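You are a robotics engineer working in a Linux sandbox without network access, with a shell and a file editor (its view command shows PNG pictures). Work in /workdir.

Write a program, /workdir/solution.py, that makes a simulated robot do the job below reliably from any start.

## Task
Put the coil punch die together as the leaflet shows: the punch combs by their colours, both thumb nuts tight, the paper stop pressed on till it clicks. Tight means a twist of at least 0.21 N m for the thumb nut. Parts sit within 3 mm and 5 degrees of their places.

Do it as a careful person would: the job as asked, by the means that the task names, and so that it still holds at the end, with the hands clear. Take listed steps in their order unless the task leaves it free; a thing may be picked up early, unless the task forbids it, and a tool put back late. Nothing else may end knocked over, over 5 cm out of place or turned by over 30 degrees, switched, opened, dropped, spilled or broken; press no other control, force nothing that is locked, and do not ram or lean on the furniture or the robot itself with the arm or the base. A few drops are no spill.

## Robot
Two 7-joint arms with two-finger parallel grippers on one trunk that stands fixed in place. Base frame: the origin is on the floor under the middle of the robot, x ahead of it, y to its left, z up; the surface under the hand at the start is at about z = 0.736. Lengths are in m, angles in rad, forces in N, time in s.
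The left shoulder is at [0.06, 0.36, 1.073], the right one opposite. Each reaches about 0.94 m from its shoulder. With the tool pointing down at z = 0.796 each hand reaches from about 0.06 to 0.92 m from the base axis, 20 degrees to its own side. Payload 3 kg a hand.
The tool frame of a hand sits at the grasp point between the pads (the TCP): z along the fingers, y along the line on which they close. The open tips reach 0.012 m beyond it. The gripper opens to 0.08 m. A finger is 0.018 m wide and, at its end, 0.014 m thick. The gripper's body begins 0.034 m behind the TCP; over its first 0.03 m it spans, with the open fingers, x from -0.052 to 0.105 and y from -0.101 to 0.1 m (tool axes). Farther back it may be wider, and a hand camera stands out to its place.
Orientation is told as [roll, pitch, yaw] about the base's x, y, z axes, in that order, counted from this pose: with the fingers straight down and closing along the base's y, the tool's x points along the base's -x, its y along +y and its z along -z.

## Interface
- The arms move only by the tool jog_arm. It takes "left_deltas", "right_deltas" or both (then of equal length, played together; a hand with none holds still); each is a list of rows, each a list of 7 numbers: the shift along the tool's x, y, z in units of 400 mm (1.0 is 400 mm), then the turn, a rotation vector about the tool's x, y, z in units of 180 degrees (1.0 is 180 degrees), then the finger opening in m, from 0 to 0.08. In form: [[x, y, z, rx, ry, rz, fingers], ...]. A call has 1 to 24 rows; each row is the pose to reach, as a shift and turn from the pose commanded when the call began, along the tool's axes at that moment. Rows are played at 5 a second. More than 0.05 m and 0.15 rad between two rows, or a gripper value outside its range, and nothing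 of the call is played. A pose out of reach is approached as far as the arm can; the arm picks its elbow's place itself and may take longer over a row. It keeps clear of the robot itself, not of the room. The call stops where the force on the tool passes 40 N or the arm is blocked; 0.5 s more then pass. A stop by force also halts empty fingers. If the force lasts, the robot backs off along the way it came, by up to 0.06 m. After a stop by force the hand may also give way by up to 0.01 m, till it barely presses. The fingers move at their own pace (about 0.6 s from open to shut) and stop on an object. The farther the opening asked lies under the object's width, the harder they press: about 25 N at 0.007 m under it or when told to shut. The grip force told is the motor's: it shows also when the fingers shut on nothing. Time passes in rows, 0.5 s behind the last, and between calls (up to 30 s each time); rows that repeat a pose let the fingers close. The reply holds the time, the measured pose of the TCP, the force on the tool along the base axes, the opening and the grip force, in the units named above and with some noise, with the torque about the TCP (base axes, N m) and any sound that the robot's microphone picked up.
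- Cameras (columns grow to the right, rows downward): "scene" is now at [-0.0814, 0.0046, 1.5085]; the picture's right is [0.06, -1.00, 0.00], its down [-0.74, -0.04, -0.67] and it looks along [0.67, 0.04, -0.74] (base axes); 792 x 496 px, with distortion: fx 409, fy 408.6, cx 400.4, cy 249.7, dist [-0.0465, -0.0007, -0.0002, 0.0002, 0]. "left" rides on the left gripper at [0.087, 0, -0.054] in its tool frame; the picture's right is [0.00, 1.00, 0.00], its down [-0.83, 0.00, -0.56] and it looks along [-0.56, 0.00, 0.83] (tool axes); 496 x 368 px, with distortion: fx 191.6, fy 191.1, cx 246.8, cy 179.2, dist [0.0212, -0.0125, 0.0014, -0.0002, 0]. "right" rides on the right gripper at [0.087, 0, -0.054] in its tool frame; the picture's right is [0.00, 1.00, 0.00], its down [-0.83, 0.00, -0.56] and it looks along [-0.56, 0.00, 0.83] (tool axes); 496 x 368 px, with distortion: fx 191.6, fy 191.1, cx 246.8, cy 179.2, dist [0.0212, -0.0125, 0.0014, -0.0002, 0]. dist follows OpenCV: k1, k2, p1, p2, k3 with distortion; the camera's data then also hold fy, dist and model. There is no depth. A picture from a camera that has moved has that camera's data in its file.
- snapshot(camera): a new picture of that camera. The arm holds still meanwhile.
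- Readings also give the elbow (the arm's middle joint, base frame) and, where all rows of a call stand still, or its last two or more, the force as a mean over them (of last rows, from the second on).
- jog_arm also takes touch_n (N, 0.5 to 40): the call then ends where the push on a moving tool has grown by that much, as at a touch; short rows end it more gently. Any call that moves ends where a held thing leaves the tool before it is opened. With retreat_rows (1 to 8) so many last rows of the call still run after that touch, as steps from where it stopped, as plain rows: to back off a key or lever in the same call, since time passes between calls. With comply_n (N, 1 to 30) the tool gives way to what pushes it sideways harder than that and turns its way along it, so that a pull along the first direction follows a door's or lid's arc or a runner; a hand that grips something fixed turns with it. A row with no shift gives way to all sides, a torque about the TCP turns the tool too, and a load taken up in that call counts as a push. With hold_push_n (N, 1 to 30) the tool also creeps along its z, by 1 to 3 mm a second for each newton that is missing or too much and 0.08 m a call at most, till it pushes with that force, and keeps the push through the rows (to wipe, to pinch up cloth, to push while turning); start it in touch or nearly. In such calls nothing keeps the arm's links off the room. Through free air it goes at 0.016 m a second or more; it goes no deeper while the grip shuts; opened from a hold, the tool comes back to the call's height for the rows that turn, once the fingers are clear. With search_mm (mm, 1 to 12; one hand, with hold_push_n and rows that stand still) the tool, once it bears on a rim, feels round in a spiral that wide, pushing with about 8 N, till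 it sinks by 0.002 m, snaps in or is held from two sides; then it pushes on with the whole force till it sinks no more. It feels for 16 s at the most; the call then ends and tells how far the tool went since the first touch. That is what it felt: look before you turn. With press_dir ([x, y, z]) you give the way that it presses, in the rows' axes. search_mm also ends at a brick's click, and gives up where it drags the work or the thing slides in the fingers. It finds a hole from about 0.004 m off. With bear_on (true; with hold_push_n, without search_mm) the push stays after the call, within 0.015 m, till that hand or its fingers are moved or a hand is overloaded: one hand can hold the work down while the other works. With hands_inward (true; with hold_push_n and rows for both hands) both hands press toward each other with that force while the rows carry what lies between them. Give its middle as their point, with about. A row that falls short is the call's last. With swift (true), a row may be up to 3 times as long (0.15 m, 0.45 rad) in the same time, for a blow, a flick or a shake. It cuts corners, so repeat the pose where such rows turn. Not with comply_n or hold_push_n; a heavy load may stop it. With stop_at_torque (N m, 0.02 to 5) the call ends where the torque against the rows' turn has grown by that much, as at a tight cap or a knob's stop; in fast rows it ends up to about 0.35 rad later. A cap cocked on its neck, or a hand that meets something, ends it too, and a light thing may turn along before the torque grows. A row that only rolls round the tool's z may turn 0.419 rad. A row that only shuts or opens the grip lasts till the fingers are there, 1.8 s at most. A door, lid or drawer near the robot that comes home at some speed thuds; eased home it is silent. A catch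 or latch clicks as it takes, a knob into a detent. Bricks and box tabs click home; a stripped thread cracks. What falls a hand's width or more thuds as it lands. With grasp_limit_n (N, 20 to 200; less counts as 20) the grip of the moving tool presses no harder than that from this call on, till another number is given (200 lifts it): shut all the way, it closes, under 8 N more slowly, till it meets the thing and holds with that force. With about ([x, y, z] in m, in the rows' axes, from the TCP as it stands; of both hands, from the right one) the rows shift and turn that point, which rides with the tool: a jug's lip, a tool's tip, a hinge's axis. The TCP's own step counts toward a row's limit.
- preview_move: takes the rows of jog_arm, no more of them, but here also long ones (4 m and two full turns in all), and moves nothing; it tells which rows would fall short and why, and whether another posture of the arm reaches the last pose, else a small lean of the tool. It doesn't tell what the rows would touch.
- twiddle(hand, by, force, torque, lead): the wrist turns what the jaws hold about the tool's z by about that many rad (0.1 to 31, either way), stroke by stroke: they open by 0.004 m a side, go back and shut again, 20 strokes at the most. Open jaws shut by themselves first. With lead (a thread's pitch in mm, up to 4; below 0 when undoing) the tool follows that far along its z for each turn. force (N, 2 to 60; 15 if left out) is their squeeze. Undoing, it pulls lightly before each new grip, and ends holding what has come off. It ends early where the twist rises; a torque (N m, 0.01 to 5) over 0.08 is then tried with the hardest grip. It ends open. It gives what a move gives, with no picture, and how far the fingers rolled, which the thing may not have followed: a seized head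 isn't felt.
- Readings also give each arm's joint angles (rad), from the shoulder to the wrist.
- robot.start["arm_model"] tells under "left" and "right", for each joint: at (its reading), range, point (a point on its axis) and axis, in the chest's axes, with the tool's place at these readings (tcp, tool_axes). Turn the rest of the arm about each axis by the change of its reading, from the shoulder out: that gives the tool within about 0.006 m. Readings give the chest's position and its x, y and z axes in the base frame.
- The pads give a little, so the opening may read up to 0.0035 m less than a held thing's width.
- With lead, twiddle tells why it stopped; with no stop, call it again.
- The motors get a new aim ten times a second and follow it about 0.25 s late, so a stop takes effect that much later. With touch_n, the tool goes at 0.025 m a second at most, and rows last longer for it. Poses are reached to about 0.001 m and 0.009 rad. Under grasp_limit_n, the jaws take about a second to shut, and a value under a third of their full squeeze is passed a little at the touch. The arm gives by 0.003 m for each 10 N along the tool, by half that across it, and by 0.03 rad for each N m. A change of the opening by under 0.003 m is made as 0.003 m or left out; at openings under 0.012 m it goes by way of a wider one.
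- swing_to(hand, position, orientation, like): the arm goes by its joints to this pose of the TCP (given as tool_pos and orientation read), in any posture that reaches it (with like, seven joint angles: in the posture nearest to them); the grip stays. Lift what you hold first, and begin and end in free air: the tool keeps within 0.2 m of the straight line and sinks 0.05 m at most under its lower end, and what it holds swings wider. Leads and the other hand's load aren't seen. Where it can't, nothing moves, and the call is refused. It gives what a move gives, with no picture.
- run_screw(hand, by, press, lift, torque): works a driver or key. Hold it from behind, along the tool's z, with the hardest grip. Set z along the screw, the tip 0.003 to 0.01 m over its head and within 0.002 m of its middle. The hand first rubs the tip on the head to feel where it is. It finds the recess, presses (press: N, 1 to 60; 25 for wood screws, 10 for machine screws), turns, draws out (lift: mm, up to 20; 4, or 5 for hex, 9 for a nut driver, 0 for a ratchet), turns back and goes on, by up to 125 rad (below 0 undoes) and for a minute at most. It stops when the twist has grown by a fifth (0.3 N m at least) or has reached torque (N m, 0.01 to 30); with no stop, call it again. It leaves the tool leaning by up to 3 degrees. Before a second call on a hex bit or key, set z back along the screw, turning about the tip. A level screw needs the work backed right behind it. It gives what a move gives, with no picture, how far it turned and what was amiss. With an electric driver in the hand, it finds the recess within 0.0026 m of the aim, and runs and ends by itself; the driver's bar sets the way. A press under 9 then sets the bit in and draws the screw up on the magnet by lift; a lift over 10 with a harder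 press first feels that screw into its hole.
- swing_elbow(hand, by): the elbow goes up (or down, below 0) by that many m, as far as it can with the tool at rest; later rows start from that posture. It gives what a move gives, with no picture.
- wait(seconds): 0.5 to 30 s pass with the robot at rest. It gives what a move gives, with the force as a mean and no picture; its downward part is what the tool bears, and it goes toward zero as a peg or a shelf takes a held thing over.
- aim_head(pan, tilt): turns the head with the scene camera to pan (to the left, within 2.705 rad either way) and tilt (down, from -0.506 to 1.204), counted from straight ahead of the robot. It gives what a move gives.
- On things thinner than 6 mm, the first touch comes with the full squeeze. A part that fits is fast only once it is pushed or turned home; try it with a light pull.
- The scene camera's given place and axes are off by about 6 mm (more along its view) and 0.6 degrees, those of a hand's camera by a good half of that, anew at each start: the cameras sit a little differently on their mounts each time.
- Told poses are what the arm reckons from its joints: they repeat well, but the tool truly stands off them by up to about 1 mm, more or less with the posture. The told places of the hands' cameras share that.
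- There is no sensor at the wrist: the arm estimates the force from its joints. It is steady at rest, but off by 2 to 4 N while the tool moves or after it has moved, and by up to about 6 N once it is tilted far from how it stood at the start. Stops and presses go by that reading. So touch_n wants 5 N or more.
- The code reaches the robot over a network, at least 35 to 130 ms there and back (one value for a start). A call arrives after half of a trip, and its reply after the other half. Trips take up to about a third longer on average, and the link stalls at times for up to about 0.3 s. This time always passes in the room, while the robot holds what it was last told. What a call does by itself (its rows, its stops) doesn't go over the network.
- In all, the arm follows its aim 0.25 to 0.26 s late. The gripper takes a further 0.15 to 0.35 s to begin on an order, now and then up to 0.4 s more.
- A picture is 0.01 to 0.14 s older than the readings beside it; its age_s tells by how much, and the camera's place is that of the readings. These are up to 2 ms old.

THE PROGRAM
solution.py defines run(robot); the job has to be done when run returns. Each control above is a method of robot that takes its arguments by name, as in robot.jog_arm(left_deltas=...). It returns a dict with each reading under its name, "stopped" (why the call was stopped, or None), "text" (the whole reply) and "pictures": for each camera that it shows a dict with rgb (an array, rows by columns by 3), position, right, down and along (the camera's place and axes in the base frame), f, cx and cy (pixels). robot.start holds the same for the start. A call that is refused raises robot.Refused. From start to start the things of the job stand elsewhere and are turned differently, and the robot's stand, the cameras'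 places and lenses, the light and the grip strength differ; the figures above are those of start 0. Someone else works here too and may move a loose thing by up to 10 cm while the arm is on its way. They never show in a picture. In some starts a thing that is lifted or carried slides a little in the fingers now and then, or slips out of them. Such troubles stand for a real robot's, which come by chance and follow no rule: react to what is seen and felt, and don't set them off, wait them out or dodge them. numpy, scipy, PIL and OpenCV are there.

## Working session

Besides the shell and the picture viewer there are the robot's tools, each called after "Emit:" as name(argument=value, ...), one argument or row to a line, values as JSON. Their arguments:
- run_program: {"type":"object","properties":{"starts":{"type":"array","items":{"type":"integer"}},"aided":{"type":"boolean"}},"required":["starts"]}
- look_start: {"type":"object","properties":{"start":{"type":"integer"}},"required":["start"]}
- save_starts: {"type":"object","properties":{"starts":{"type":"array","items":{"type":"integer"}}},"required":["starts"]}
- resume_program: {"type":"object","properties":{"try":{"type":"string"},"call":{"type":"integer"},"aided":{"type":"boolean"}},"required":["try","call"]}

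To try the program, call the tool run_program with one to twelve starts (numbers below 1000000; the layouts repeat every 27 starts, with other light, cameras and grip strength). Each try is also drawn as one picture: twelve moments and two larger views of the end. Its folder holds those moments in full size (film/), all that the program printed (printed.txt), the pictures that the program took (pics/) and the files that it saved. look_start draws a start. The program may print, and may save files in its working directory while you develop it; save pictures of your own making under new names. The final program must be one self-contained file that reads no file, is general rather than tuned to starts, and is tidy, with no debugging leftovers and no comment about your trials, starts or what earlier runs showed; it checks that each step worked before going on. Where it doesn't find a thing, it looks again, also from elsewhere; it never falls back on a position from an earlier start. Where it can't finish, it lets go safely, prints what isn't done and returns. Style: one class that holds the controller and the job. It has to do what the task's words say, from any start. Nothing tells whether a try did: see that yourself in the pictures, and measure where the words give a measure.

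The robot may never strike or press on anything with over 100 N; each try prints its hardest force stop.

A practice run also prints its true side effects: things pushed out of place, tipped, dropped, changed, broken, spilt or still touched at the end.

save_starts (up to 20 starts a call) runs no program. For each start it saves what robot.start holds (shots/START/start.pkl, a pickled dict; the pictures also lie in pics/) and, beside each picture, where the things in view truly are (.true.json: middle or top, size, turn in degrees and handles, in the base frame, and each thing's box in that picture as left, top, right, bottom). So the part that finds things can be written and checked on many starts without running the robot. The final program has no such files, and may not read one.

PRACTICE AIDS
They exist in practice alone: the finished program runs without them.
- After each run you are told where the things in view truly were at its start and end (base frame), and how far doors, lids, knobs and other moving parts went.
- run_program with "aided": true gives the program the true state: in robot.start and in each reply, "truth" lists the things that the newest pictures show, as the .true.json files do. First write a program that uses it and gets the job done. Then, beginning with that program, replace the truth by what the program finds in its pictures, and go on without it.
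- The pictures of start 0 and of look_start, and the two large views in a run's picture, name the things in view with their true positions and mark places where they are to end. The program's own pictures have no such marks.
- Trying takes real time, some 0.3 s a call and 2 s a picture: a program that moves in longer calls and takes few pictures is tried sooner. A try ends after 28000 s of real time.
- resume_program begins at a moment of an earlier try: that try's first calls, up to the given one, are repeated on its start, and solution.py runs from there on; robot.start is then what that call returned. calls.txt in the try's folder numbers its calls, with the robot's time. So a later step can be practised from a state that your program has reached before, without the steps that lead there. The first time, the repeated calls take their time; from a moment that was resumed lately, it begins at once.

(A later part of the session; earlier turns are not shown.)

Emit:
run_program(
  starts=[9,10,11,12,13,14,15,16,17],
  aided=true,
)

```text
start 9: the program ran to its end; ended at 48 s after 43 calls; force stops 0; side effects: none; picture: runs/012_start9/film.png
truly, at the start (base frame, m): die shoe middle [0.688, 0.107, 0.788], turned -93.0 degrees; chip pan middle [0.849, 0.225, 0.74], turned 85.0 degrees; die plate middle [0.633, 0.376, 0.758], turned -97.0 degrees; guide plate middle [0.785, 0.12, 0.737], turned -94.0 degrees; top bar middle [0.751, 0.395, 0.759], turned -93.0 degrees; punch comb middle [0.813, -0.097, 0.752], turned -120.0 degrees; punch comb middle [0.688, -0.226, 0.749], turned 107.0 degrees; punch comb middle [0.663, -0.349, 0.739], turned -100.0 degrees; punch comb middle [0.793, -0.265, 0.753], turned -49.0 degrees; punch comb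 middle [0.703, -0.123, 0.749], turned 22.0 degrees; spacer ring middle [0.592, -0.118, 0.744], turned -81.0 degrees; pillar sleeve middle [0.483, -0.309, 0.742], turned 52.0 degrees; spacer ring middle [0.623, -0.173, 0.744], turned -67.0 degrees; pillar sleeve middle [0.514, -0.047, 0.742], turned -121.0 degrees; thumb nut middle [0.65, -0.252, 0.75], turned 106.0 degrees; thumb nut middle [0.655, -0.322, 0.75], turned 69.0 degrees
truly, at the end (base frame, m): die shoe middle [0.688, 0.107, 0.788], turned -93.0 degrees; chip pan middle [0.849, 0.225, 0.74], turned 85.0 degrees; die plate middle [0.633, 0.376, 0.758], turned -97.0 degrees; guide plate middle [0.785, 0.12, 0.737], turned -94.0 degrees; top bar middle [0.751, 0.395, 0.759], turned -93.0 degrees; punch comb middle [0.813, -0.097, 0.752], turned -120.0 degrees; punch comb middle [0.688, -0.226, 0.749], turned 107.0 degrees; punch comb middle [0.663, -0.349, 0.739], turned -100.0 degrees; punch comb middle [0.793, -0.265, 0.753], turned -49.0 degrees; punch comb middle [0.703, -0.123, 0.749], turned 22.0 degrees; spacer ring middle [0.592, -0.118, 0.744], turned -81.0 degrees; pillar sleeve middle [0.483, -0.309, 0.742], turned 52.0 degrees; spacer ring middle [0.623, -0.173, 0.744], turned -67.0 degrees; pillar sleeve middle [0.514, -0.047, 0.742], turned -121.0 degrees; thumb nut middle [0.65, -0.252, 0.75], turned 106.0 degrees; thumb nut middle [0.655, -0.322, 0.75], turned 69.0 degrees
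[]

start 10: the program ran to its end; ended at 50 s after 43 calls; force stops 0; side effects: none; picture: runs/012_start10/film.png
truly, at the start (base frame, m): die shoe middle [0.649, 0.106, 0.798], turned 117.0 degrees; chip pan middle [0.472, 0.012, 0.751], turned -47.0 degrees; die plate middle [0.507, 0.384, 0.769], turned -84.0 degrees; guide plate middle [0.443, 0.283, 0.748], turned 88.0 degrees; top bar middle [0.736, 0.431, 0.755], turned 38.0 degrees; punch comb middle [0.802, -0.054, 0.762], turned -67.0 degrees; punch comb middle [0.788, -0.143, 0.763], turned 27.0 degrees; punch comb middle [0.803, -0.3, 0.764], turned -141.0 degrees; punch comb middle [0.83, -0.249, 0.763], turned 54.0 degrees; punch comb middle [0.759, -0.101, 0.762], turned -101.0 degrees; spacer ring middle [0.586, -0.087, 0.755], turned -94.0 degrees; pillar sleeve middle [0.769, 0.19, 0.752], turned -67.0 degrees; spacer ring middle [0.658, -0.155, 0.755], turned -82.0 degrees; pillar sleeve middle [0.761, -0.198, 0.762], turned -179.0 degrees; thumb nut middle [0.663, -0.231, 0.761], turned -77.0 degrees; thumb nut middle [0.68, -0.323, 0.751], turned -4.0 degrees
truly, at the end (base frame, m): die shoe middle [0.649, 0.106, 0.798], turned 117.0 degrees; chip pan middle [0.472, 0.012, 0.751], turned -47.0 degrees; die plate middle [0.507, 0.384, 0.769], turned -84.0 degrees; guide plate middle [0.443, 0.283, 0.748], turned 88.0 degrees; top bar middle [0.736, 0.431, 0.755], turned 38.0 degrees; punch comb middle [0.802, -0.054, 0.762], turned -67.0 degrees; punch comb middle [0.788, -0.143, 0.763], turned 27.0 degrees; punch comb middle [0.803, -0.3, 0.764], turned -141.0 degrees; punch comb middle [0.83, -0.249, 0.763], turned 54.0 degrees; punch comb middle [0.759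, -0.101, 0.762], turned -101.0 degrees; spacer ring middle [0.586, -0.087, 0.755], turned -94.0 degrees; pillar sleeve middle [0.769, 0.19, 0.752], turned -67.0 degrees; spacer ring middle [0.658, -0.155, 0.755], turned -82.0 degrees; pillar sleeve middle [0.761, -0.198, 0.762], turned -179.0 degrees; thumb nut middle [0.663, -0.231, 0.761], turned -77.0 degrees; thumb nut middle [0.68, -0.323, 0.751], turned -4.0 degrees
[]

start 11: the program ran to its end; ended at 47 s after 43 calls; force stops 0; side effects: none; picture: runs/012_start11/film.png
truly, at the start (base frame, m): die shoe middle [0.658, 0.111, 0.787], turned -86.0 degrees; chip pan middle [0.516, 0.169, 0.74], turned 80.0 degrees; die plate middle [0.5, 0.401, 0.758], turned -85.0 degrees; guide plate middle [0.579, 0.408, 0.759], turned -85.0 degrees; top bar middle [0.652, 0.419, 0.759], turned -81.0 degrees; punch comb middle [0.751, 0.031, 0.751], turned -148.0 degrees; punch comb middle [0.784, -0.136, 0.752], turned 140.0 degrees; punch comb middle [0.671, -0.222, 0.749], turned 72.0 degrees; punch comb middle [0.689, -0.165, 0.767], turned 144.0 degrees; punch comb middle [0.795, -0.088, 0.751], turned -5.0 degrees; spacer ring middle [0.532, -0.07, 0.751], turned -84.0 degrees; pillar sleeve middle [0.826, -0.205, 0.741], turned -175.0 degrees; spacer ring middle [0.673, -0.067, 0.744], turned -68.0 degrees; pillar sleeve middle [0.414, 0.095, 0.741], turned -20.0 degrees; thumb nut middle [0.67, -0.118, 0.75], turned -90.0 degrees; thumb nut middle [0.567, -0.147, 0.75], turned -68.0 degrees
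truly, at the end (base frame, m): die shoe middle [0.658, 0.111, 0.787], turned -86.0 degrees; chip pan middle [0.516, 0.169, 0.74], turned 80.0 degrees; die plate middle [0.5, 0.401, 0.758], turned -85.0 degrees; guide plate middle [0.579, 0.408, 0.759], turned -85.0 degrees; top bar middle [0.652, 0.419, 0.759], turned -81.0 degrees; punch comb middle [0.751, 0.031, 0.751], turned -148.0 degrees; punch comb middle [0.784, -0.136, 0.752], turned 140.0 degrees; punch comb middle [0.671, -0.222, 0.749], turned 72.0 degrees; punch comb middle [0.689, -0.165, 0.767], turned 144.0 degrees; punch comb middle [0.795, -0.088, 0.751], turned -5.0 degrees; spacer ring middle [0.532, -0.07, 0.751], turned -84.0 degrees; pillar sleeve middle [0.826, -0.205, 0.741], turned -175.0 degrees; spacer ring middle [0.673, -0.067, 0.744], turned -68.0 degrees; pillar sleeve middle [0.414, 0.095, 0.741], turned -20.0 degrees; thumb nut middle [0.67, -0.118, 0.75], turned -90.0 degrees; thumb nut middle [0.567, -0.147, 0.75], turned -68.0 degrees
[]

start 12: the program ran to its end; ended at 47 s after 43 calls; force stops 0; side effects: none; picture: runs/012_start12/film.png
truly, at the start (base frame, m): die shoe middle [0.631, 0.236, 0.804], turned -159.0 degrees; chip pan middle [0.448, 0.131, 0.756], turned -106.0 degrees; die plate middle [0.516, 0.481, 0.774], turned -84.0 degrees; guide plate middle [0.607, 0.492, 0.775], turned -83.0 degrees; top bar middle [0.731, 0.573, 0.76], turned 84.0 degrees; punch comb middle [0.781, 0.072, 0.755], turned 104.0 degrees; punch comb middle [0.588, -0.038, 0.765], turned -174.0 degrees; punch comb middle [0.698, -0.209, 0.758], turned -25.0 degrees; punch comb middle [0.804, -0.112, 0.769], turned 88.0 degrees; punch comb middle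 [0.75, -0.019, 0.778], turned -84.0 degrees; spacer ring middle [0.674, 0.021, 0.76], turned -52.0 degrees; pillar sleeve middle [0.501, -0.132, 0.758], turned 106.0 degrees; spacer ring middle [0.626, 0.016, 0.765], turned -78.0 degrees; pillar sleeve middle [0.577, 0.119, 0.758], turned 95.0 degrees; thumb nut middle [0.605, -0.104, 0.766], turned 67.0 degrees; thumb nut middle [0.698, -0.15, 0.766], turned -86.0 degrees
truly, at the end (base frame, m): die shoe middle [0.631, 0.236, 0.804], turned -159.0 degrees; chip pan middle [0.448, 0.131, 0.756], turned -106.0 degrees; die plate middle [0.516, 0.481, 0.774], turned -84.0 degrees; guide plate middle [0.607, 0.492, 0.775], turned -83.0 degrees; top bar middle [0.731, 0.573, 0.76], turned 84.0 degrees; punch comb middle [0.781, 0.072, 0.755], turned 104.0 degrees; punch comb middle [0.588, -0.038, 0.765], turned -174.0 degrees; punch comb middle [0.698, -0.209, 0.758], turned -25.0 degrees; punch comb middle [0.804, -0.112, 0.769], turned 88.0 degrees; punch comb middle [0.75, -0.019, 0.778], turned -84.0 degrees; spacer ring middle [0.674, 0.021, 0.76], turned -52.0 degrees; pillar sleeve middle [0.501, -0.132, 0.758], turned 106.0 degrees; spacer ring middle [0.626, 0.016, 0.765], turned -78.0 degrees; pillar sleeve middle [0.577, 0.119, 0.758], turned 95.0 degrees; thumb nut middle [0.605, -0.104, 0.766], turned 67.0 degrees; thumb nut middle [0.698, -0.15, 0.766], turned -86.0 degrees
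[]

start 13: the program ran to its end; ended at 47 s after 43 calls; force stops 0; side effects: none; picture: runs/012_start13/film.png
truly, at the start (base frame, m): die shoe middle [0.654, 0.089, 0.795], turned 18.0 degrees; chip pan middle [0.472, 0.144, 0.748], turned -130.0 degrees; die plate middle [0.589, 0.33, 0.766], turned -96.0 degrees; guide plate middle [0.668, 0.321, 0.767], turned -96.0 degrees; top bar middle [0.748, 0.312, 0.767], turned -96.0 degrees; punch comb middle [0.64, -0.099, 0.759], turned -88.0 degrees; punch comb middle [0.641, -0.262, 0.757], turned -118.0 degrees; punch comb middle [0.697, -0.401, 0.761], turned 23.0 degrees; punch comb middle [0.736, -0.323, 0.76], turned -90.0 degrees; punch comb middle [0.659, -0.169, 0.757], turned -179.0 degrees; spacer ring middle [0.559, -0.165, 0.752], turned -111.0 degrees; pillar sleeve middle [0.494, -0.379, 0.749], turned 173.0 degrees; spacer ring middle [0.563, -0.215, 0.752], turned -105.0 degrees; pillar sleeve middle [0.648, -0.333, 0.759], turned -77.0 degrees; thumb nut middle [0.518, -0.289, 0.758], turned -99.0 degrees; thumb nut middle [0.577, -0.269, 0.758], turned -52.0 degrees
truly, at the end (base frame, m): die shoe middle [0.654, 0.089, 0.795], turned 18.0 degrees; chip pan middle [0.472, 0.144, 0.748], turned -130.0 degrees; die plate middle [0.589, 0.33, 0.766], turned -96.0 degrees; guide plate middle [0.668, 0.321, 0.767], turned -96.0 degrees; top bar middle [0.748, 0.312, 0.767], turned -96.0 degrees; punch comb middle [0.64, -0.099, 0.759], turned -88.0 degrees; punch comb middle [0.641, -0.262, 0.757], turned -118.0 degrees; punch comb middle [0.697, -0.401, 0.761], turned 23.0 degrees; punch comb middle [0.736, -0.323, 0.76], turned -90.0 degrees; punch comb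 middle [0.659, -0.169, 0.757], turned -179.0 degrees; spacer ring middle [0.559, -0.165, 0.752], turned -111.0 degrees; pillar sleeve middle [0.494, -0.379, 0.749], turned 173.0 degrees; spacer ring middle [0.563, -0.215, 0.752], turned -105.0 degrees; pillar sleeve middle [0.648, -0.333, 0.759], turned -77.0 degrees; thumb nut middle [0.518, -0.289, 0.758], turned -99.0 degrees; thumb nut middle [0.577, -0.269, 0.758], turned -52.0 degrees
[]

start 14: the program ran to its end; ended at 46 s after 43 calls; force stops 0; side effects: none; picture: runs/012_start14/film.png
truly, at the start (base frame, m): die shoe middle [0.64, 0.142, 0.804], turned -102.0 degrees; chip pan middle [0.495, 0.189, 0.756], turned -84.0 degrees; die plate middle [0.604, 0.396, 0.774], turned -96.0 degrees; guide plate middle [0.664, 0.392, 0.775], turned -93.0 degrees; top bar middle [0.763, 0.38, 0.775], turned -96.0 degrees; punch comb middle [0.691, -0.051, 0.765], turned -36.0 degrees; punch comb middle [0.778, -0.208, 0.769], turned 6.0 degrees; punch comb middle [0.578, -0.351, 0.755], turned 147.0 degrees; punch comb middle [0.799, -0.25, 0.769], turned -106.0 degrees; punch comb middle [0.762, -0.093, 0.76], turned -3.0 degrees; spacer ring middle [0.681, -0.122, 0.76], turned -118.0 degrees; pillar sleeve middle [0.416, -0.081, 0.758], turned 38.0 degrees; spacer ring middle [0.665, -0.195, 0.76], turned -99.0 degrees; pillar sleeve middle [0.733, 0.019, 0.758], turned 26.0 degrees; thumb nut middle [0.578, -0.115, 0.766], turned -177.0 degrees; thumb nut middle [0.548, -0.307, 0.761], turned -74.0 degrees
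truly, at the end (base frame, m): die shoe middle [0.64, 0.142, 0.804], turned -102.0 degrees; chip pan middle [0.495, 0.189, 0.756], turned -84.0 degrees; die plate middle [0.604, 0.396, 0.774], turned -96.0 degrees; guide plate middle [0.664, 0.392, 0.775], turned -93.0 degrees; top bar middle [0.763, 0.38, 0.775], turned -96.0 degrees; punch comb middle [0.691, -0.051, 0.765], turned -36.0 degrees; punch comb middle [0.778, -0.208, 0.769], turned 6.0 degrees; punch comb middle [0.578, -0.351, 0.755], turned 147.0 degrees; punch comb middle [0.799, -0.25, 0.769], turned -106.0 degrees; punch comb middle [0.762, -0.093, 0.76], turned -3.0 degrees; spacer ring middle [0.681, -0.122, 0.76], turned -118.0 degrees; pillar sleeve middle [0.416, -0.081, 0.758], turned 38.0 degrees; spacer ring middle [0.665, -0.195, 0.76], turned -99.0 degrees; pillar sleeve middle [0.733, 0.019, 0.758], turned 26.0 degrees; thumb nut middle [0.578, -0.115, 0.766], turned -177.0 degrees; thumb nut middle [0.548, -0.307, 0.761], turned -74.0 degrees
[]

start 15: the program ran to its end; ended at 47 s after 43 calls; force stops 0; side effects: none; picture: runs/012_start15/film.png
truly, at the start (base frame, m): die shoe middle [0.678, 0.155, 0.787], turned 6.0 degrees; chip pan middle [0.525, 0.312, 0.74], turned 131.0 degrees; die plate middle [0.564, 0.502, 0.758], turned -86.0 degrees; guide plate middle [0.8, 0.349, 0.737], turned 94.0 degrees; top bar middle [0.678, 0.333, 0.742], turned 72.0 degrees; punch comb middle [0.783, 0.077, 0.749], turned -83.0 degrees; punch comb middle [0.755, -0.051, 0.767], turned -86.0 degrees; punch comb middle [0.819, -0.188, 0.753], turned 46.0 degrees; punch comb middle [0.818, -0.118, 0.752], turned 173.0 degrees; punch comb middle [0.832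, -0.026, 0.751], turned -31.0 degrees; spacer ring middle [0.716, 0.012, 0.744], turned -81.0 degrees; pillar sleeve middle [0.496, 0.088, 0.741], turned -18.0 degrees; spacer ring middle [0.628, -0.002, 0.744], turned -96.0 degrees; pillar sleeve middle [0.571, 0.005, 0.751], turned -150.0 degrees; thumb nut middle [0.719, -0.114, 0.75], turned -40.0 degrees; thumb nut middle [0.735, -0.205, 0.74], turned -47.0 degrees
truly, at the end (base frame, m): die shoe middle [0.678, 0.155, 0.787], turned 6.0 degrees; chip pan middle [0.525, 0.312, 0.74], turned 131.0 degrees; die plate middle [0.564, 0.502, 0.758], turned -86.0 degrees; guide plate middle [0.8, 0.349, 0.737], turned 94.0 degrees; top bar middle [0.678, 0.333, 0.742], turned 72.0 degrees; punch comb middle [0.783, 0.077, 0.749], turned -83.0 degrees; punch comb middle [0.755, -0.051, 0.767], turned -86.0 degrees; punch comb middle [0.819, -0.188, 0.753], turned 46.0 degrees; punch comb middle [0.818, -0.118, 0.752], turned 173.0 degrees; punch comb middle [0.832, -0.026, 0.751], turned -31.0 degrees; spacer ring middle [0.716, 0.012, 0.744], turned -81.0 degrees; pillar sleeve middle [0.496, 0.088, 0.741], turned -18.0 degrees; spacer ring middle [0.628, -0.002, 0.744], turned -96.0 degrees; pillar sleeve middle [0.571, 0.005, 0.751], turned -150.0 degrees; thumb nut middle [0.719, -0.114, 0.75], turned -40.0 degrees; thumb nut middle [0.735, -0.205, 0.74], turned -47.0 degrees
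[]

start 16: the program ran to its end; ended at 46 s after 43 calls; force stops 0; side effects: none; picture: runs/012_start16/film.png
truly, at the start (base frame, m): die shoe middle [0.633, 0.188, 0.791], turned -59.0 degrees; chip pan middle [0.454, 0.201, 0.743], turned 58.0 degrees; die plate middle [0.527, 0.455, 0.761], turned -94.0 degrees; guide plate middle [0.607, 0.45, 0.762], turned -94.0 degrees; top bar middle [0.772, 0.492, 0.747], turned -146.0 degrees; punch comb middle [0.712, 0.028, 0.755], turned -51.0 degrees; punch comb middle [0.614, -0.064, 0.752], turned 2.0 degrees; punch comb middle [0.627, -0.262, 0.757], turned -64.0 degrees; punch comb middle [0.712, -0.164, 0.756], turned -55.0 degrees; punch comb middle [0.681, -0.095, 0.752], turned -164.0 degrees; spacer ring middle [0.57, -0.018, 0.757], turned -94.0 degrees; pillar sleeve middle [0.486, 0.077, 0.745], turned -25.0 degrees; spacer ring middle [0.47, -0.078, 0.752], turned -102.0 degrees; pillar sleeve middle [0.382, -0.047, 0.745], turned -18.0 degrees; thumb nut middle [0.475, -0.161, 0.753], turned -87.0 degrees; thumb nut middle [0.616, -0.145, 0.753], turned 3.0 degrees
truly, at the end (base frame, m): die shoe middle [0.633, 0.188, 0.791], turned -59.0 degrees; chip pan middle [0.454, 0.201, 0.743], turned 58.0 degrees; die plate middle [0.527, 0.455, 0.761], turned -94.0 degrees; guide plate middle [0.607, 0.45, 0.762], turned -94.0 degrees; top bar middle [0.772, 0.492, 0.747], turned -146.0 degrees; punch comb middle [0.712, 0.028, 0.755], turned -51.0 degrees; punch comb middle [0.614, -0.064, 0.752], turned 2.0 degrees; punch comb middle [0.627, -0.262, 0.757], turned -64.0 degrees; punch comb middle [0.712, -0.164, 0.756], turned -55.0 degrees; punch comb middle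 [0.681, -0.095, 0.752], turned -164.0 degrees; spacer ring middle [0.57, -0.018, 0.757], turned -94.0 degrees; pillar sleeve middle [0.486, 0.077, 0.745], turned -25.0 degrees; spacer ring middle [0.47, -0.078, 0.752], turned -102.0 degrees; pillar sleeve middle [0.382, -0.047, 0.745], turned -18.0 degrees; thumb nut middle [0.475, -0.161, 0.753], turned -87.0 degrees; thumb nut middle [0.616, -0.145, 0.753], turned 3.0 degrees
[]

start 17: the program ran to its end; ended at 47 s after 43 calls; force stops 0; side effects: none; picture: runs/012_start17/film.png
truly, at the start (base frame, m): die shoe middle [0.671, 0.082, 0.797], turned -151.0 degrees; chip pan middle [0.491, -0.028, 0.749], turned 89.0 degrees; die plate middle [0.572, 0.336, 0.767], turned -90.0 degrees; guide plate middle [0.499, 0.28, 0.746], turned -91.0 degrees; top bar middle [0.732, 0.337, 0.768], turned -90.0 degrees; punch comb middle [0.788, -0.129, 0.761], turned -160.0 degrees; punch comb middle [0.701, -0.15, 0.758], turned -176.0 degrees; punch comb middle [0.689, -0.291, 0.758], turned -66.0 degrees; punch comb middle [0.731, -0.276, 0.777], turned -90.0 degrees; punch comb middle [0.805, -0.184, 0.761], turned -121.0 degrees; spacer ring middle [0.649, -0.154, 0.753], turned -96.0 degrees; pillar sleeve middle [0.598, -0.386, 0.751], turned 1.0 degrees; spacer ring middle [0.579, -0.139, 0.759], turned -116.0 degrees; pillar sleeve middle [0.832, -0.255, 0.751], turned 105.0 degrees; thumb nut middle [0.599, -0.197, 0.759], turned -112.0 degrees; thumb nut middle [0.612, -0.295, 0.759], turned 77.0 degrees
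truly, at the end (base frame, m): die shoe middle [0.671, 0.082, 0.797], turned -151.0 degrees; chip pan middle [0.491, -0.028, 0.749], turned 89.0 degrees; die plate middle [0.572, 0.336, 0.767], turned -90.0 degrees; guide plate middle [0.499, 0.28, 0.746], turned -91.0 degrees; top bar middle [0.732, 0.337, 0.768], turned -90.0 degrees; punch comb middle [0.788, -0.129, 0.761], turned -160.0 degrees; punch comb middle [0.701, -0.15, 0.758], turned -176.0 degrees; punch comb middle [0.689, -0.291, 0.758], turned -66.0 degrees; punch comb middle [0.731, -0.276, 0.777], turned -90.0 degrees; punch comb middle [0.805, -0.184, 0.761], turned -121.0 degrees; spacer ring middle [0.649, -0.154, 0.753], turned -96.0 degrees; pillar sleeve middle [0.598, -0.386, 0.751], turned 1.0 degrees; spacer ring middle [0.579, -0.139, 0.759], turned -116.0 degrees; pillar sleeve middle [0.832, -0.255, 0.751], turned 105.0 degrees; thumb nut middle [0.599, -0.197, 0.759], turned -112.0 degrees; thumb nut middle [0.612, -0.295, 0.759], turned 77.0 degrees
[]
```

Emit:
run_program(
  starts=[18,19,20,21,22,23,24,25,26],
  aided=true,
)

```text
start 18: the program ran to its end; ended at 47 s after 43 calls; force stops 0; side effects: none; picture: runs/013_start18/film.png
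truly, at the start (base frame, m): die shoe middle [0.761, 0.262, 0.793], turned 100.0 degrees; chip pan middle [0.549, 0.168, 0.746], turned 35.0 degrees; die plate middle [0.56, 0.487, 0.764], turned -86.0 degrees; guide plate middle [0.613, 0.496, 0.765], turned -84.0 degrees; top bar middle [0.723, 0.505, 0.765], turned -85.0 degrees; punch comb middle [0.794, -0.006, 0.749], turned 93.0 degrees; punch comb middle [0.757, -0.064, 0.773], turned -86.0 degrees; punch comb middle [0.664, -0.113, 0.755], turned 63.0 degrees; punch comb middle [0.723, -0.14, 0.755], turned -117.0 degrees; punch comb middle [0.727, 0.024, 0.755], turned 4.0 degrees; spacer ring middle [0.626, 0.004, 0.75], turned -81.0 degrees; pillar sleeve middle [0.861, -0.129, 0.747], turned 166.0 degrees; spacer ring middle [0.715, -0.057, 0.75], turned -95.0 degrees; pillar sleeve middle [0.844, 0.099, 0.747], turned 112.0 degrees; thumb nut middle [0.592, -0.079, 0.756], turned 135.0 degrees; thumb nut middle [0.632, -0.214, 0.75], turned -87.0 degrees
truly, at the end (base frame, m): die shoe middle [0.761, 0.262, 0.793], turned 100.0 degrees; chip pan middle [0.549, 0.168, 0.746], turned 35.0 degrees; die plate middle [0.56, 0.487, 0.764], turned -86.0 degrees; guide plate middle [0.613, 0.496, 0.765], turned -84.0 degrees; top bar middle [0.723, 0.505, 0.765], turned -85.0 degrees; punch comb middle [0.794, -0.006, 0.749], turned 93.0 degrees; punch comb middle [0.757, -0.064, 0.773], turned -86.0 degrees; punch comb middle [0.664, -0.113, 0.755], turned 63.0 degrees; punch comb middle [0.723, -0.14, 0.755], turned -117.0 degrees; punch comb middle [0.727, 0.024, 0.755], turned 4.0 degrees; spacer ring middle [0.626, 0.004, 0.75], turned -81.0 degrees; pillar sleeve middle [0.861, -0.129, 0.747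], turned 166.0 degrees; spacer ring middle [0.715, -0.057, 0.75], turned -95.0 degrees; pillar sleeve middle [0.844, 0.099, 0.747], turned 112.0 degrees; thumb nut middle [0.592, -0.079, 0.756], turned 135.0 degrees; thumb nut middle [0.632, -0.214, 0.75], turned -87.0 degrees
[]

start 19: the program ran to its end; ended at 44 s after 43 calls; force stops 0; side effects: none; picture: runs/013_start19/film.png
truly, at the start (base frame, m): die shoe middle [0.541, 0.169, 0.788], turned 78.0 degrees; chip pan middle [0.421, 0.304, 0.74], turned -81.0 degrees; die plate middle [0.529, 0.422, 0.758], turned -93.0 degrees; guide plate middle [0.59, 0.417, 0.759], turned -92.0 degrees; top bar middle [0.67, 0.413, 0.759], turned -92.0 degrees; punch comb middle [0.595, 0.003, 0.752], turned 5.0 degrees; punch comb middle [0.613, -0.137, 0.749], turned -177.0 degrees; punch comb middle [0.708, -0.24, 0.754], turned -57.0 degrees; punch comb middle [0.662, -0.219, 0.763], turned 107.0 degrees; punch comb middle [0.669, -0.098, 0.749], turned -174.0 degrees; spacer ring middle [0.471, -0.061, 0.744], turned -88.0 degrees; pillar sleeve middle [0.673, 0.089, 0.742], turned 98.0 degrees; spacer ring middle [0.521, -0.102, 0.744], turned -112.0 degrees; pillar sleeve middle [0.443, 0.193, 0.742], turned 161.0 degrees; thumb nut middle [0.558, -0.212, 0.75], turned -127.0 degrees; thumb nut middle [0.469, -0.298, 0.746], turned 170.0 degrees
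truly, at the end (base frame, m): die shoe middle [0.541, 0.169, 0.788], turned 78.0 degrees; chip pan middle [0.421, 0.304, 0.74], turned -81.0 degrees; die plate middle [0.529, 0.422, 0.758], turned -93.0 degrees; guide plate middle [0.59, 0.417, 0.759], turned -92.0 degrees; top bar middle [0.67, 0.413, 0.759], turned -92.0 degrees; punch comb middle [0.595, 0.003, 0.752], turned 5.0 degrees; punch comb middle [0.613, -0.137, 0.749], turned -177.0 degrees; punch comb middle [0.708, -0.24, 0.754], turned -57.0 degrees; punch comb middle [0.662, -0.219, 0.763], turned 107.0 degrees; punch comb middle [0.669, -0.098, 0.749], turned -174.0 degrees; spacer ring middle [0.471, -0.061, 0.744], turned -88.0 degrees; pillar sleeve middle [0.673, 0.089, 0.742], turned 98.0 degrees; spacer ring middle [0.521, -0.102, 0.744], turned -112.0 degrees; pillar sleeve middle [0.443, 0.193, 0.742], turned 161.0 degrees; thumb nut middle [0.558, -0.212, 0.75], turned -127.0 degrees; thumb nut middle [0.469, -0.298, 0.746], turned 170.0 degrees
[]

start 20: the program ran to its end; ended at 50 s after 43 calls; force stops 0; side effects: none; picture: runs/013_start20/film.png
truly, at the start (base frame, m): die shoe middle [0.693, 0.272, 0.806], turned -2.0 degrees; chip pan middle [0.598, 0.06, 0.758], turned 12.0 degrees; die plate middle [0.657, 0.487, 0.776], turned -88.0 degrees; guide plate middle [0.726, 0.46, 0.777], turned -90.0 degrees; top bar middle [0.806, 0.461, 0.777], turned -90.0 degrees; punch comb middle [0.796, 0.022, 0.767], turned -88.0 degrees; punch comb middle [0.895, -0.131, 0.771], turned -32.0 degrees; punch comb middle [0.804, -0.239, 0.772], turned -18.0 degrees; punch comb middle [0.872, -0.214, 0.771], turned 41.0 degrees; punch comb middle [0.765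, -0.042, 0.767], turned 110.0 degrees; spacer ring middle [0.642, -0.028, 0.762], turned -115.0 degrees; pillar sleeve middle [0.601, 0.137, 0.76], turned -33.0 degrees; spacer ring middle [0.707, -0.045, 0.762], turned -94.0 degrees; pillar sleeve middle [0.738, 0.087, 0.76], turned 60.0 degrees; thumb nut middle [0.718, -0.184, 0.768], turned 84.0 degrees; thumb nut middle [0.724, -0.258, 0.764], turned 1.0 degrees
truly, at the end (base frame, m): die shoe middle [0.693, 0.272, 0.806], turned -2.0 degrees; chip pan middle [0.598, 0.06, 0.758], turned 12.0 degrees; die plate middle [0.657, 0.487, 0.776], turned -88.0 degrees; guide plate middle [0.726, 0.46, 0.777], turned -90.0 degrees; top bar middle [0.806, 0.461, 0.777], turned -90.0 degrees; punch comb middle [0.796, 0.022, 0.767], turned -88.0 degrees; punch comb middle [0.895, -0.131, 0.771], turned -32.0 degrees; punch comb middle [0.804, -0.239, 0.772], turned -18.0 degrees; punch comb middle [0.872, -0.214, 0.771], turned 41.0 degrees; punch comb middle [0.765, -0.042, 0.767], turned 110.0 degrees; spacer ring middle [0.642, -0.028, 0.762], turned -115.0 degrees; pillar sleeve middle [0.601, 0.137, 0.76], turned -33.0 degrees; spacer ring middle [0.707, -0.045, 0.762], turned -94.0 degrees; pillar sleeve middle [0.738, 0.087, 0.76], turned 60.0 degrees; thumb nut middle [0.718, -0.184, 0.768], turned 84.0 degrees; thumb nut middle [0.724, -0.258, 0.764], turned 1.0 degrees
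[]

start 21: the program ran to its end; ended at 47 s after 43 calls; force stops 0; side effects: none; picture: runs/013_start21/film.png
truly, at the start (base frame, m): die shoe middle [0.672, 0.101, 0.796], turned 16.0 degrees; chip pan middle [0.5, 0.302, 0.749], turned -95.0 degrees; die plate middle [0.603, 0.404, 0.767], turned -84.0 degrees; guide plate middle [0.835, 0.489, 0.746], turned -60.0 degrees; top bar middle [0.743, 0.418, 0.768], turned -86.0 degrees; punch comb middle [0.765, -0.076, 0.758], turned -58.0 degrees; punch comb middle [0.74, -0.188, 0.767], turned 27.0 degrees; punch comb middle [0.777, -0.267, 0.758], turned -160.0 degrees; punch comb middle [0.772, -0.222, 0.762], turned -26.0 degrees; punch comb middle [0.865, -0.127, 0.76], turned -60.0 degrees; spacer ring middle [0.729, -0.079, 0.753], turned -80.0 degrees; pillar sleeve middle [0.578, -0.302, 0.75], turned 98.0 degrees; spacer ring middle [0.758, -0.123, 0.753], turned -91.0 degrees; pillar sleeve middle [0.661, -0.318, 0.75], turned 112.0 degrees; thumb nut middle [0.645, -0.113, 0.759], turned -132.0 degrees; thumb nut middle [0.655, -0.204, 0.759], turned 11.0 degrees
truly, at the end (base frame, m): die shoe middle [0.672, 0.101, 0.796], turned 16.0 degrees; chip pan middle [0.5, 0.302, 0.749], turned -95.0 degrees; die plate middle [0.603, 0.404, 0.767], turned -84.0 degrees; guide plate middle [0.835, 0.489, 0.746], turned -60.0 degrees; top bar middle [0.743, 0.418, 0.768], turned -86.0 degrees; punch comb middle [0.765, -0.076, 0.758], turned -58.0 degrees; punch comb middle [0.74, -0.188, 0.767], turned 27.0 degrees; punch comb middle [0.777, -0.267, 0.758], turned -160.0 degrees; punch comb middle [0.772, -0.222, 0.762], turned -26.0 degrees; punch comb middle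 [0.865, -0.127, 0.76], turned -60.0 degrees; spacer ring middle [0.729, -0.079, 0.753], turned -80.0 degrees; pillar sleeve middle [0.578, -0.302, 0.75], turned 98.0 degrees; spacer ring middle [0.758, -0.123, 0.753], turned -91.0 degrees; pillar sleeve middle [0.661, -0.318, 0.75], turned 112.0 degrees; thumb nut middle [0.645, -0.113, 0.759], turned -132.0 degrees; thumb nut middle [0.655, -0.204, 0.759], turned 11.0 degrees
[]

start 22: the program ran to its end; ended at 45 s after 43 calls; force stops 0; side effects: none; picture: runs/013_start22/film.png
truly, at the start (base frame, m): die shoe middle [0.735, 0.156, 0.797], turned -86.0 degrees; chip pan middle [0.553, 0.117, 0.749], turned -97.0 degrees; die plate middle [0.573, 0.435, 0.767], turned -83.0 degrees; guide plate middle [0.483, 0.473, 0.746], turned 78.0 degrees; top bar middle [0.792, 0.481, 0.755], turned 16.0 degrees; punch comb middle [0.727, -0.008, 0.758], turned -41.0 degrees; punch comb middle [0.76, -0.123, 0.777], turned -87.0 degrees; punch comb middle [0.846, -0.269, 0.763], turned 59.0 degrees; punch comb middle [0.816, -0.191, 0.762], turned -68.0 degrees; punch comb middle [0.795, -0.081, 0.758], turned -69.0 degrees; spacer ring middle [0.675, -0.031, 0.763], turned -87.0 degrees; pillar sleeve middle [0.836, 0.114, 0.751], turned 13.0 degrees; spacer ring middle [0.636, -0.134, 0.753], turned -97.0 degrees; pillar sleeve middle [0.51, 0.227, 0.751], turned -154.0 degrees; thumb nut middle [0.616, -0.077, 0.759], turned -99.0 degrees; thumb nut middle [0.618, -0.211, 0.759], turned -54.0 degrees
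truly, at the end (base frame, m): die shoe middle [0.735, 0.156, 0.797], turned -86.0 degrees; chip pan middle [0.553, 0.117, 0.749], turned -97.0 degrees; die plate middle [0.573, 0.435, 0.767], turned -83.0 degrees; guide plate middle [0.483, 0.473, 0.746], turned 78.0 degrees; top bar middle [0.792, 0.481, 0.755], turned 16.0 degrees; punch comb middle [0.727, -0.008, 0.758], turned -41.0 degrees; punch comb middle [0.76, -0.123, 0.777], turned -87.0 degrees; punch comb middle [0.846, -0.269, 0.763], turned 59.0 degrees; punch comb middle [0.816, -0.191, 0.762], turned -68.0 degrees; punch comb middle [0.795, -0.081, 0.758], turned -69.0 degrees; spacer ring middle [0.675, -0.031, 0.763], turned -87.0 degrees; pillar sleeve middle [0.836, 0.114, 0.751], turned 13.0 degrees; spacer ring middle [0.636, -0.134, 0.753], turned -97.0 degrees; pillar sleeve middle [0.51, 0.227, 0.751], turned -154.0 degrees; thumb nut middle [0.616, -0.077, 0.759], turned -99.0 degrees; thumb nut middle [0.618, -0.211, 0.759], turned -54.0 degrees
[]

start 23: the program ran to its end; ended at 46 s after 43 calls; force stops 0; side effects: none; picture: runs/013_start23/film.png
truly, at the start (base frame, m): die shoe middle [0.599, 0.034, 0.793], turned -88.0 degrees; chip pan middle [0.482, 0.008, 0.746], turned 96.0 degrees; die plate middle [0.537, 0.336, 0.764], turned -95.0 degrees; guide plate middle [0.448, 0.302, 0.743], turned -80.0 degrees; top bar middle [0.727, 0.148, 0.743], turned -105.0 degrees; punch comb middle [0.717, -0.154, 0.757], turned -71.0 degrees; punch comb middle [0.653, -0.214, 0.773], turned -162.0 degrees; punch comb middle [0.696, -0.326, 0.759], turned 101.0 degrees; punch comb middle [0.644, -0.263, 0.773], turned 14.0 degrees; punch comb middle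 [0.71, -0.198, 0.757], turned -50.0 degrees; spacer ring middle [0.523, -0.147, 0.75], turned -92.0 degrees; pillar sleeve middle [0.524, -0.293, 0.757], turned 32.0 degrees; spacer ring middle [0.479, -0.132, 0.756], turned -100.0 degrees; pillar sleeve middle [0.406, -0.077, 0.747], turned 9.0 degrees; thumb nut middle [0.578, -0.262, 0.756], turned -3.0 degrees; thumb nut middle [0.502, -0.224, 0.756], turned -10.0 degrees
truly, at the end (base frame, m): die shoe middle [0.599, 0.034, 0.793], turned -88.0 degrees; chip pan middle [0.482, 0.008, 0.746], turned 96.0 degrees; die plate middle [0.537, 0.336, 0.764], turned -95.0 degrees; guide plate middle [0.448, 0.302, 0.743], turned -80.0 degrees; top bar middle [0.727, 0.148, 0.743], turned -105.0 degrees; punch comb middle [0.717, -0.154, 0.757], turned -71.0 degrees; punch comb middle [0.653, -0.214, 0.773], turned -162.0 degrees; punch comb middle [0.696, -0.326, 0.759], turned 101.0 degrees; punch comb middle [0.644, -0.263, 0.773], turned 14.0 degrees; punch comb middle [0.71, -0.198, 0.757], turned -50.0 degrees; spacer ring middle [0.523, -0.147, 0.75], turned -92.0 degrees; pillar sleeve middle [0.524, -0.293, 0.757], turned 32.0 degrees; spacer ring middle [0.479, -0.132, 0.756], turned -100.0 degrees; pillar sleeve middle [0.406, -0.077, 0.747], turned 9.0 degrees; thumb nut middle [0.578, -0.262, 0.756], turned -3.0 degrees; thumb nut middle [0.502, -0.224, 0.756], turned -10.0 degrees
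[]

start 24: the program ran to its end; ended at 47 s after 43 calls; force stops 0; side effects: none; picture: runs/013_start24/film.png
truly, at the start (base frame, m): die shoe middle [0.665, 0.1, 0.789], turned -94.0 degrees; chip pan middle [0.517, 0.176, 0.742], turned 166.0 degrees; die plate middle [0.569, 0.417, 0.76], turned -97.0 degrees; guide plate middle [0.458, 0.36, 0.739], turned -107.0 degrees; top bar middle [0.794, 0.429, 0.747], turned -167.0 degrees; punch comb middle [0.75, -0.035, 0.753], turned 17.0 degrees; punch comb middle [0.683, -0.173, 0.751], turned -35.0 degrees; punch comb middle [0.671, -0.272, 0.751], turned -14.0 degrees; punch comb middle [0.722, -0.251, 0.755], turned 50.0 degrees; punch comb middle [0.723, -0.112, 0.753], turned -137.0 degrees; spacer ring middle [0.634, -0.099, 0.746], turned -77.0 degrees; pillar sleeve middle [0.498, 0.073, 0.743], turned -83.0 degrees; spacer ring middle [0.507, -0.124, 0.751], turned -82.0 degrees; pillar sleeve middle [0.389, -0.131, 0.743], turned 60.0 degrees; thumb nut middle [0.577, -0.204, 0.752], turned -110.0 degrees; thumb nut middle [0.59, -0.296, 0.746], turned -178.0 degrees
truly, at the end (base frame, m): die shoe middle [0.665, 0.1, 0.789], turned -94.0 degrees; chip pan middle [0.517, 0.176, 0.742], turned 166.0 degrees; die plate middle [0.569, 0.417, 0.76], turned -97.0 degrees; guide plate middle [0.458, 0.36, 0.739], turned -107.0 degrees; top bar middle [0.794, 0.429, 0.747], turned -167.0 degrees; punch comb middle [0.75, -0.035, 0.753], turned 17.0 degrees; punch comb middle [0.683, -0.173, 0.751], turned -35.0 degrees; punch comb middle [0.671, -0.272, 0.751], turned -14.0 degrees; punch comb middle [0.722, -0.251, 0.755], turned 50.0 degrees; punch comb middle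 [0.723, -0.112, 0.753], turned -137.0 degrees; spacer ring middle [0.634, -0.099, 0.746], turned -77.0 degrees; pillar sleeve middle [0.498, 0.073, 0.743], turned -83.0 degrees; spacer ring middle [0.507, -0.124, 0.751], turned -82.0 degrees; pillar sleeve middle [0.389, -0.131, 0.743], turned 60.0 degrees; thumb nut middle [0.577, -0.204, 0.752], turned -110.0 degrees; thumb nut middle [0.59, -0.296, 0.746], turned -178.0 degrees
[]

start 25: the program ran to its end; ended at 45 s after 43 calls; force stops 0; side effects: none; picture: runs/013_start25/film.png
truly, at the start (base frame, m): die shoe middle [0.775, 0.124, 0.805], turned 88.0 degrees; chip pan middle [0.565, 0.12, 0.758], turned 131.0 degrees; die plate middle [0.682, 0.406, 0.776], turned -95.0 degrees; guide plate middle [0.741, 0.398, 0.777], turned -95.0 degrees; top bar middle [0.82, 0.391, 0.777], turned -95.0 degrees; punch comb middle [0.778, -0.029, 0.769], turned 143.0 degrees; punch comb middle [0.797, -0.158, 0.767], turned 27.0 degrees; punch comb middle [0.784, -0.232, 0.781], turned -82.0 degrees; punch comb middle [0.838, -0.219, 0.77], turned 120.0 degrees; punch comb middle [0.732, -0.138, 0.767], turned -70.0 degrees; spacer ring middle [0.644, -0.089, 0.762], turned -76.0 degrees; pillar sleeve middle [0.851, -0.032, 0.759], turned 87.0 degrees; spacer ring middle [0.642, -0.146, 0.762], turned -85.0 degrees; pillar sleeve middle [0.548, -0.296, 0.763], turned -118.0 degrees; thumb nut middle [0.711, -0.228, 0.768], turned -105.0 degrees; thumb nut middle [0.656, -0.239, 0.768], turned 161.0 degrees
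truly, at the end (base frame, m): die shoe middle [0.775, 0.124, 0.805], turned 88.0 degrees; chip pan middle [0.565, 0.12, 0.758], turned 131.0 degrees; die plate middle [0.682, 0.406, 0.776], turned -95.0 degrees; guide plate middle [0.741, 0.398, 0.777], turned -95.0 degrees; top bar middle [0.82, 0.391, 0.777], turned -95.0 degrees; punch comb middle [0.778, -0.029, 0.769], turned 143.0 degrees; punch comb middle [0.797, -0.158, 0.767], turned 27.0 degrees; punch comb middle [0.784, -0.232, 0.781], turned -82.0 degrees; punch comb middle [0.838, -0.219, 0.77], turned 120.0 degrees; punch comb middle [0.732, -0.138, 0.767], turned -70.0 degrees; spacer ring middle [0.644, -0.089, 0.762], turned -76.0 degrees; pillar sleeve middle [0.851, -0.032, 0.759], turned 87.0 degrees; spacer ring middle [0.642, -0.146, 0.762], turned -85.0 degrees; pillar sleeve middle [0.548, -0.296, 0.763], turned -118.0 degrees; thumb nut middle [0.711, -0.228, 0.768], turned -105.0 degrees; thumb nut middle [0.656, -0.239, 0.768], turned 161.0 degrees
[]

start 26: the program ran to its end; ended at 46 s after 43 calls; force stops 0; side effects: none; picture: runs/013_start26/film.png
truly, at the start (base frame, m): die shoe middle [0.644, -0.005, 0.799], turned -157.0 degrees; chip pan middle [0.477, 0.164, 0.752], turned 136.0 degrees; die plate middle [0.54, 0.323, 0.77], turned -87.0 degrees; guide plate middle [0.608, 0.319, 0.771], turned -91.0 degrees; top bar middle [0.726, 0.412, 0.759], turned 112.0 degrees; punch comb middle [0.757, -0.152, 0.763], turned -17.0 degrees; punch comb middle [0.768, -0.25, 0.764], turned 84.0 degrees; punch comb middle [0.73, -0.325, 0.765], turned -103.0 degrees; punch comb middle [0.716, -0.271, 0.76], turned 148.0 degrees; punch comb middle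 [0.679, -0.175, 0.78], turned 22.0 degrees; spacer ring middle [0.532, -0.172, 0.756], turned -96.0 degrees; pillar sleeve middle [0.764, -0.205, 0.753], turned 41.0 degrees; spacer ring middle [0.511, -0.219, 0.763], turned -72.0 degrees; pillar sleeve middle [0.479, -0.057, 0.753], turned 172.0 degrees; thumb nut middle [0.549, -0.305, 0.762], turned 81.0 degrees; thumb nut middle [0.645, -0.29, 0.762], turned 152.0 degrees
truly, at the end (base frame, m): die shoe middle [0.644, -0.005, 0.799], turned -157.0 degrees; chip pan middle [0.477, 0.164, 0.752], turned 136.0 degrees; die plate middle [0.54, 0.323, 0.77], turned -87.0 degrees; guide plate middle [0.608, 0.319, 0.771], turned -91.0 degrees; top bar middle [0.726, 0.412, 0.759], turned 112.0 degrees; punch comb middle [0.757, -0.152, 0.763], turned -17.0 degrees; punch comb middle [0.768, -0.25, 0.764], turned 84.0 degrees; punch comb middle [0.73, -0.325, 0.765], turned -103.0 degrees; punch comb middle [0.716, -0.271, 0.76], turned 148.0 degrees; punch comb middle [0.679, -0.175, 0.78], turned 22.0 degrees; spacer ring middle [0.532, -0.172, 0.756], turned -96.0 degrees; pillar sleeve middle [0.764, -0.205, 0.753], turned 41.0 degrees; spacer ring middle [0.511, -0.219, 0.763], turned -72.0 degrees; pillar sleeve middle [0.479, -0.057, 0.753], turned 172.0 degrees; thumb nut middle [0.549, -0.305, 0.762], turned 81.0 degrees; thumb nut middle [0.645, -0.29, 0.762], turned 152.0 degrees
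[]
```

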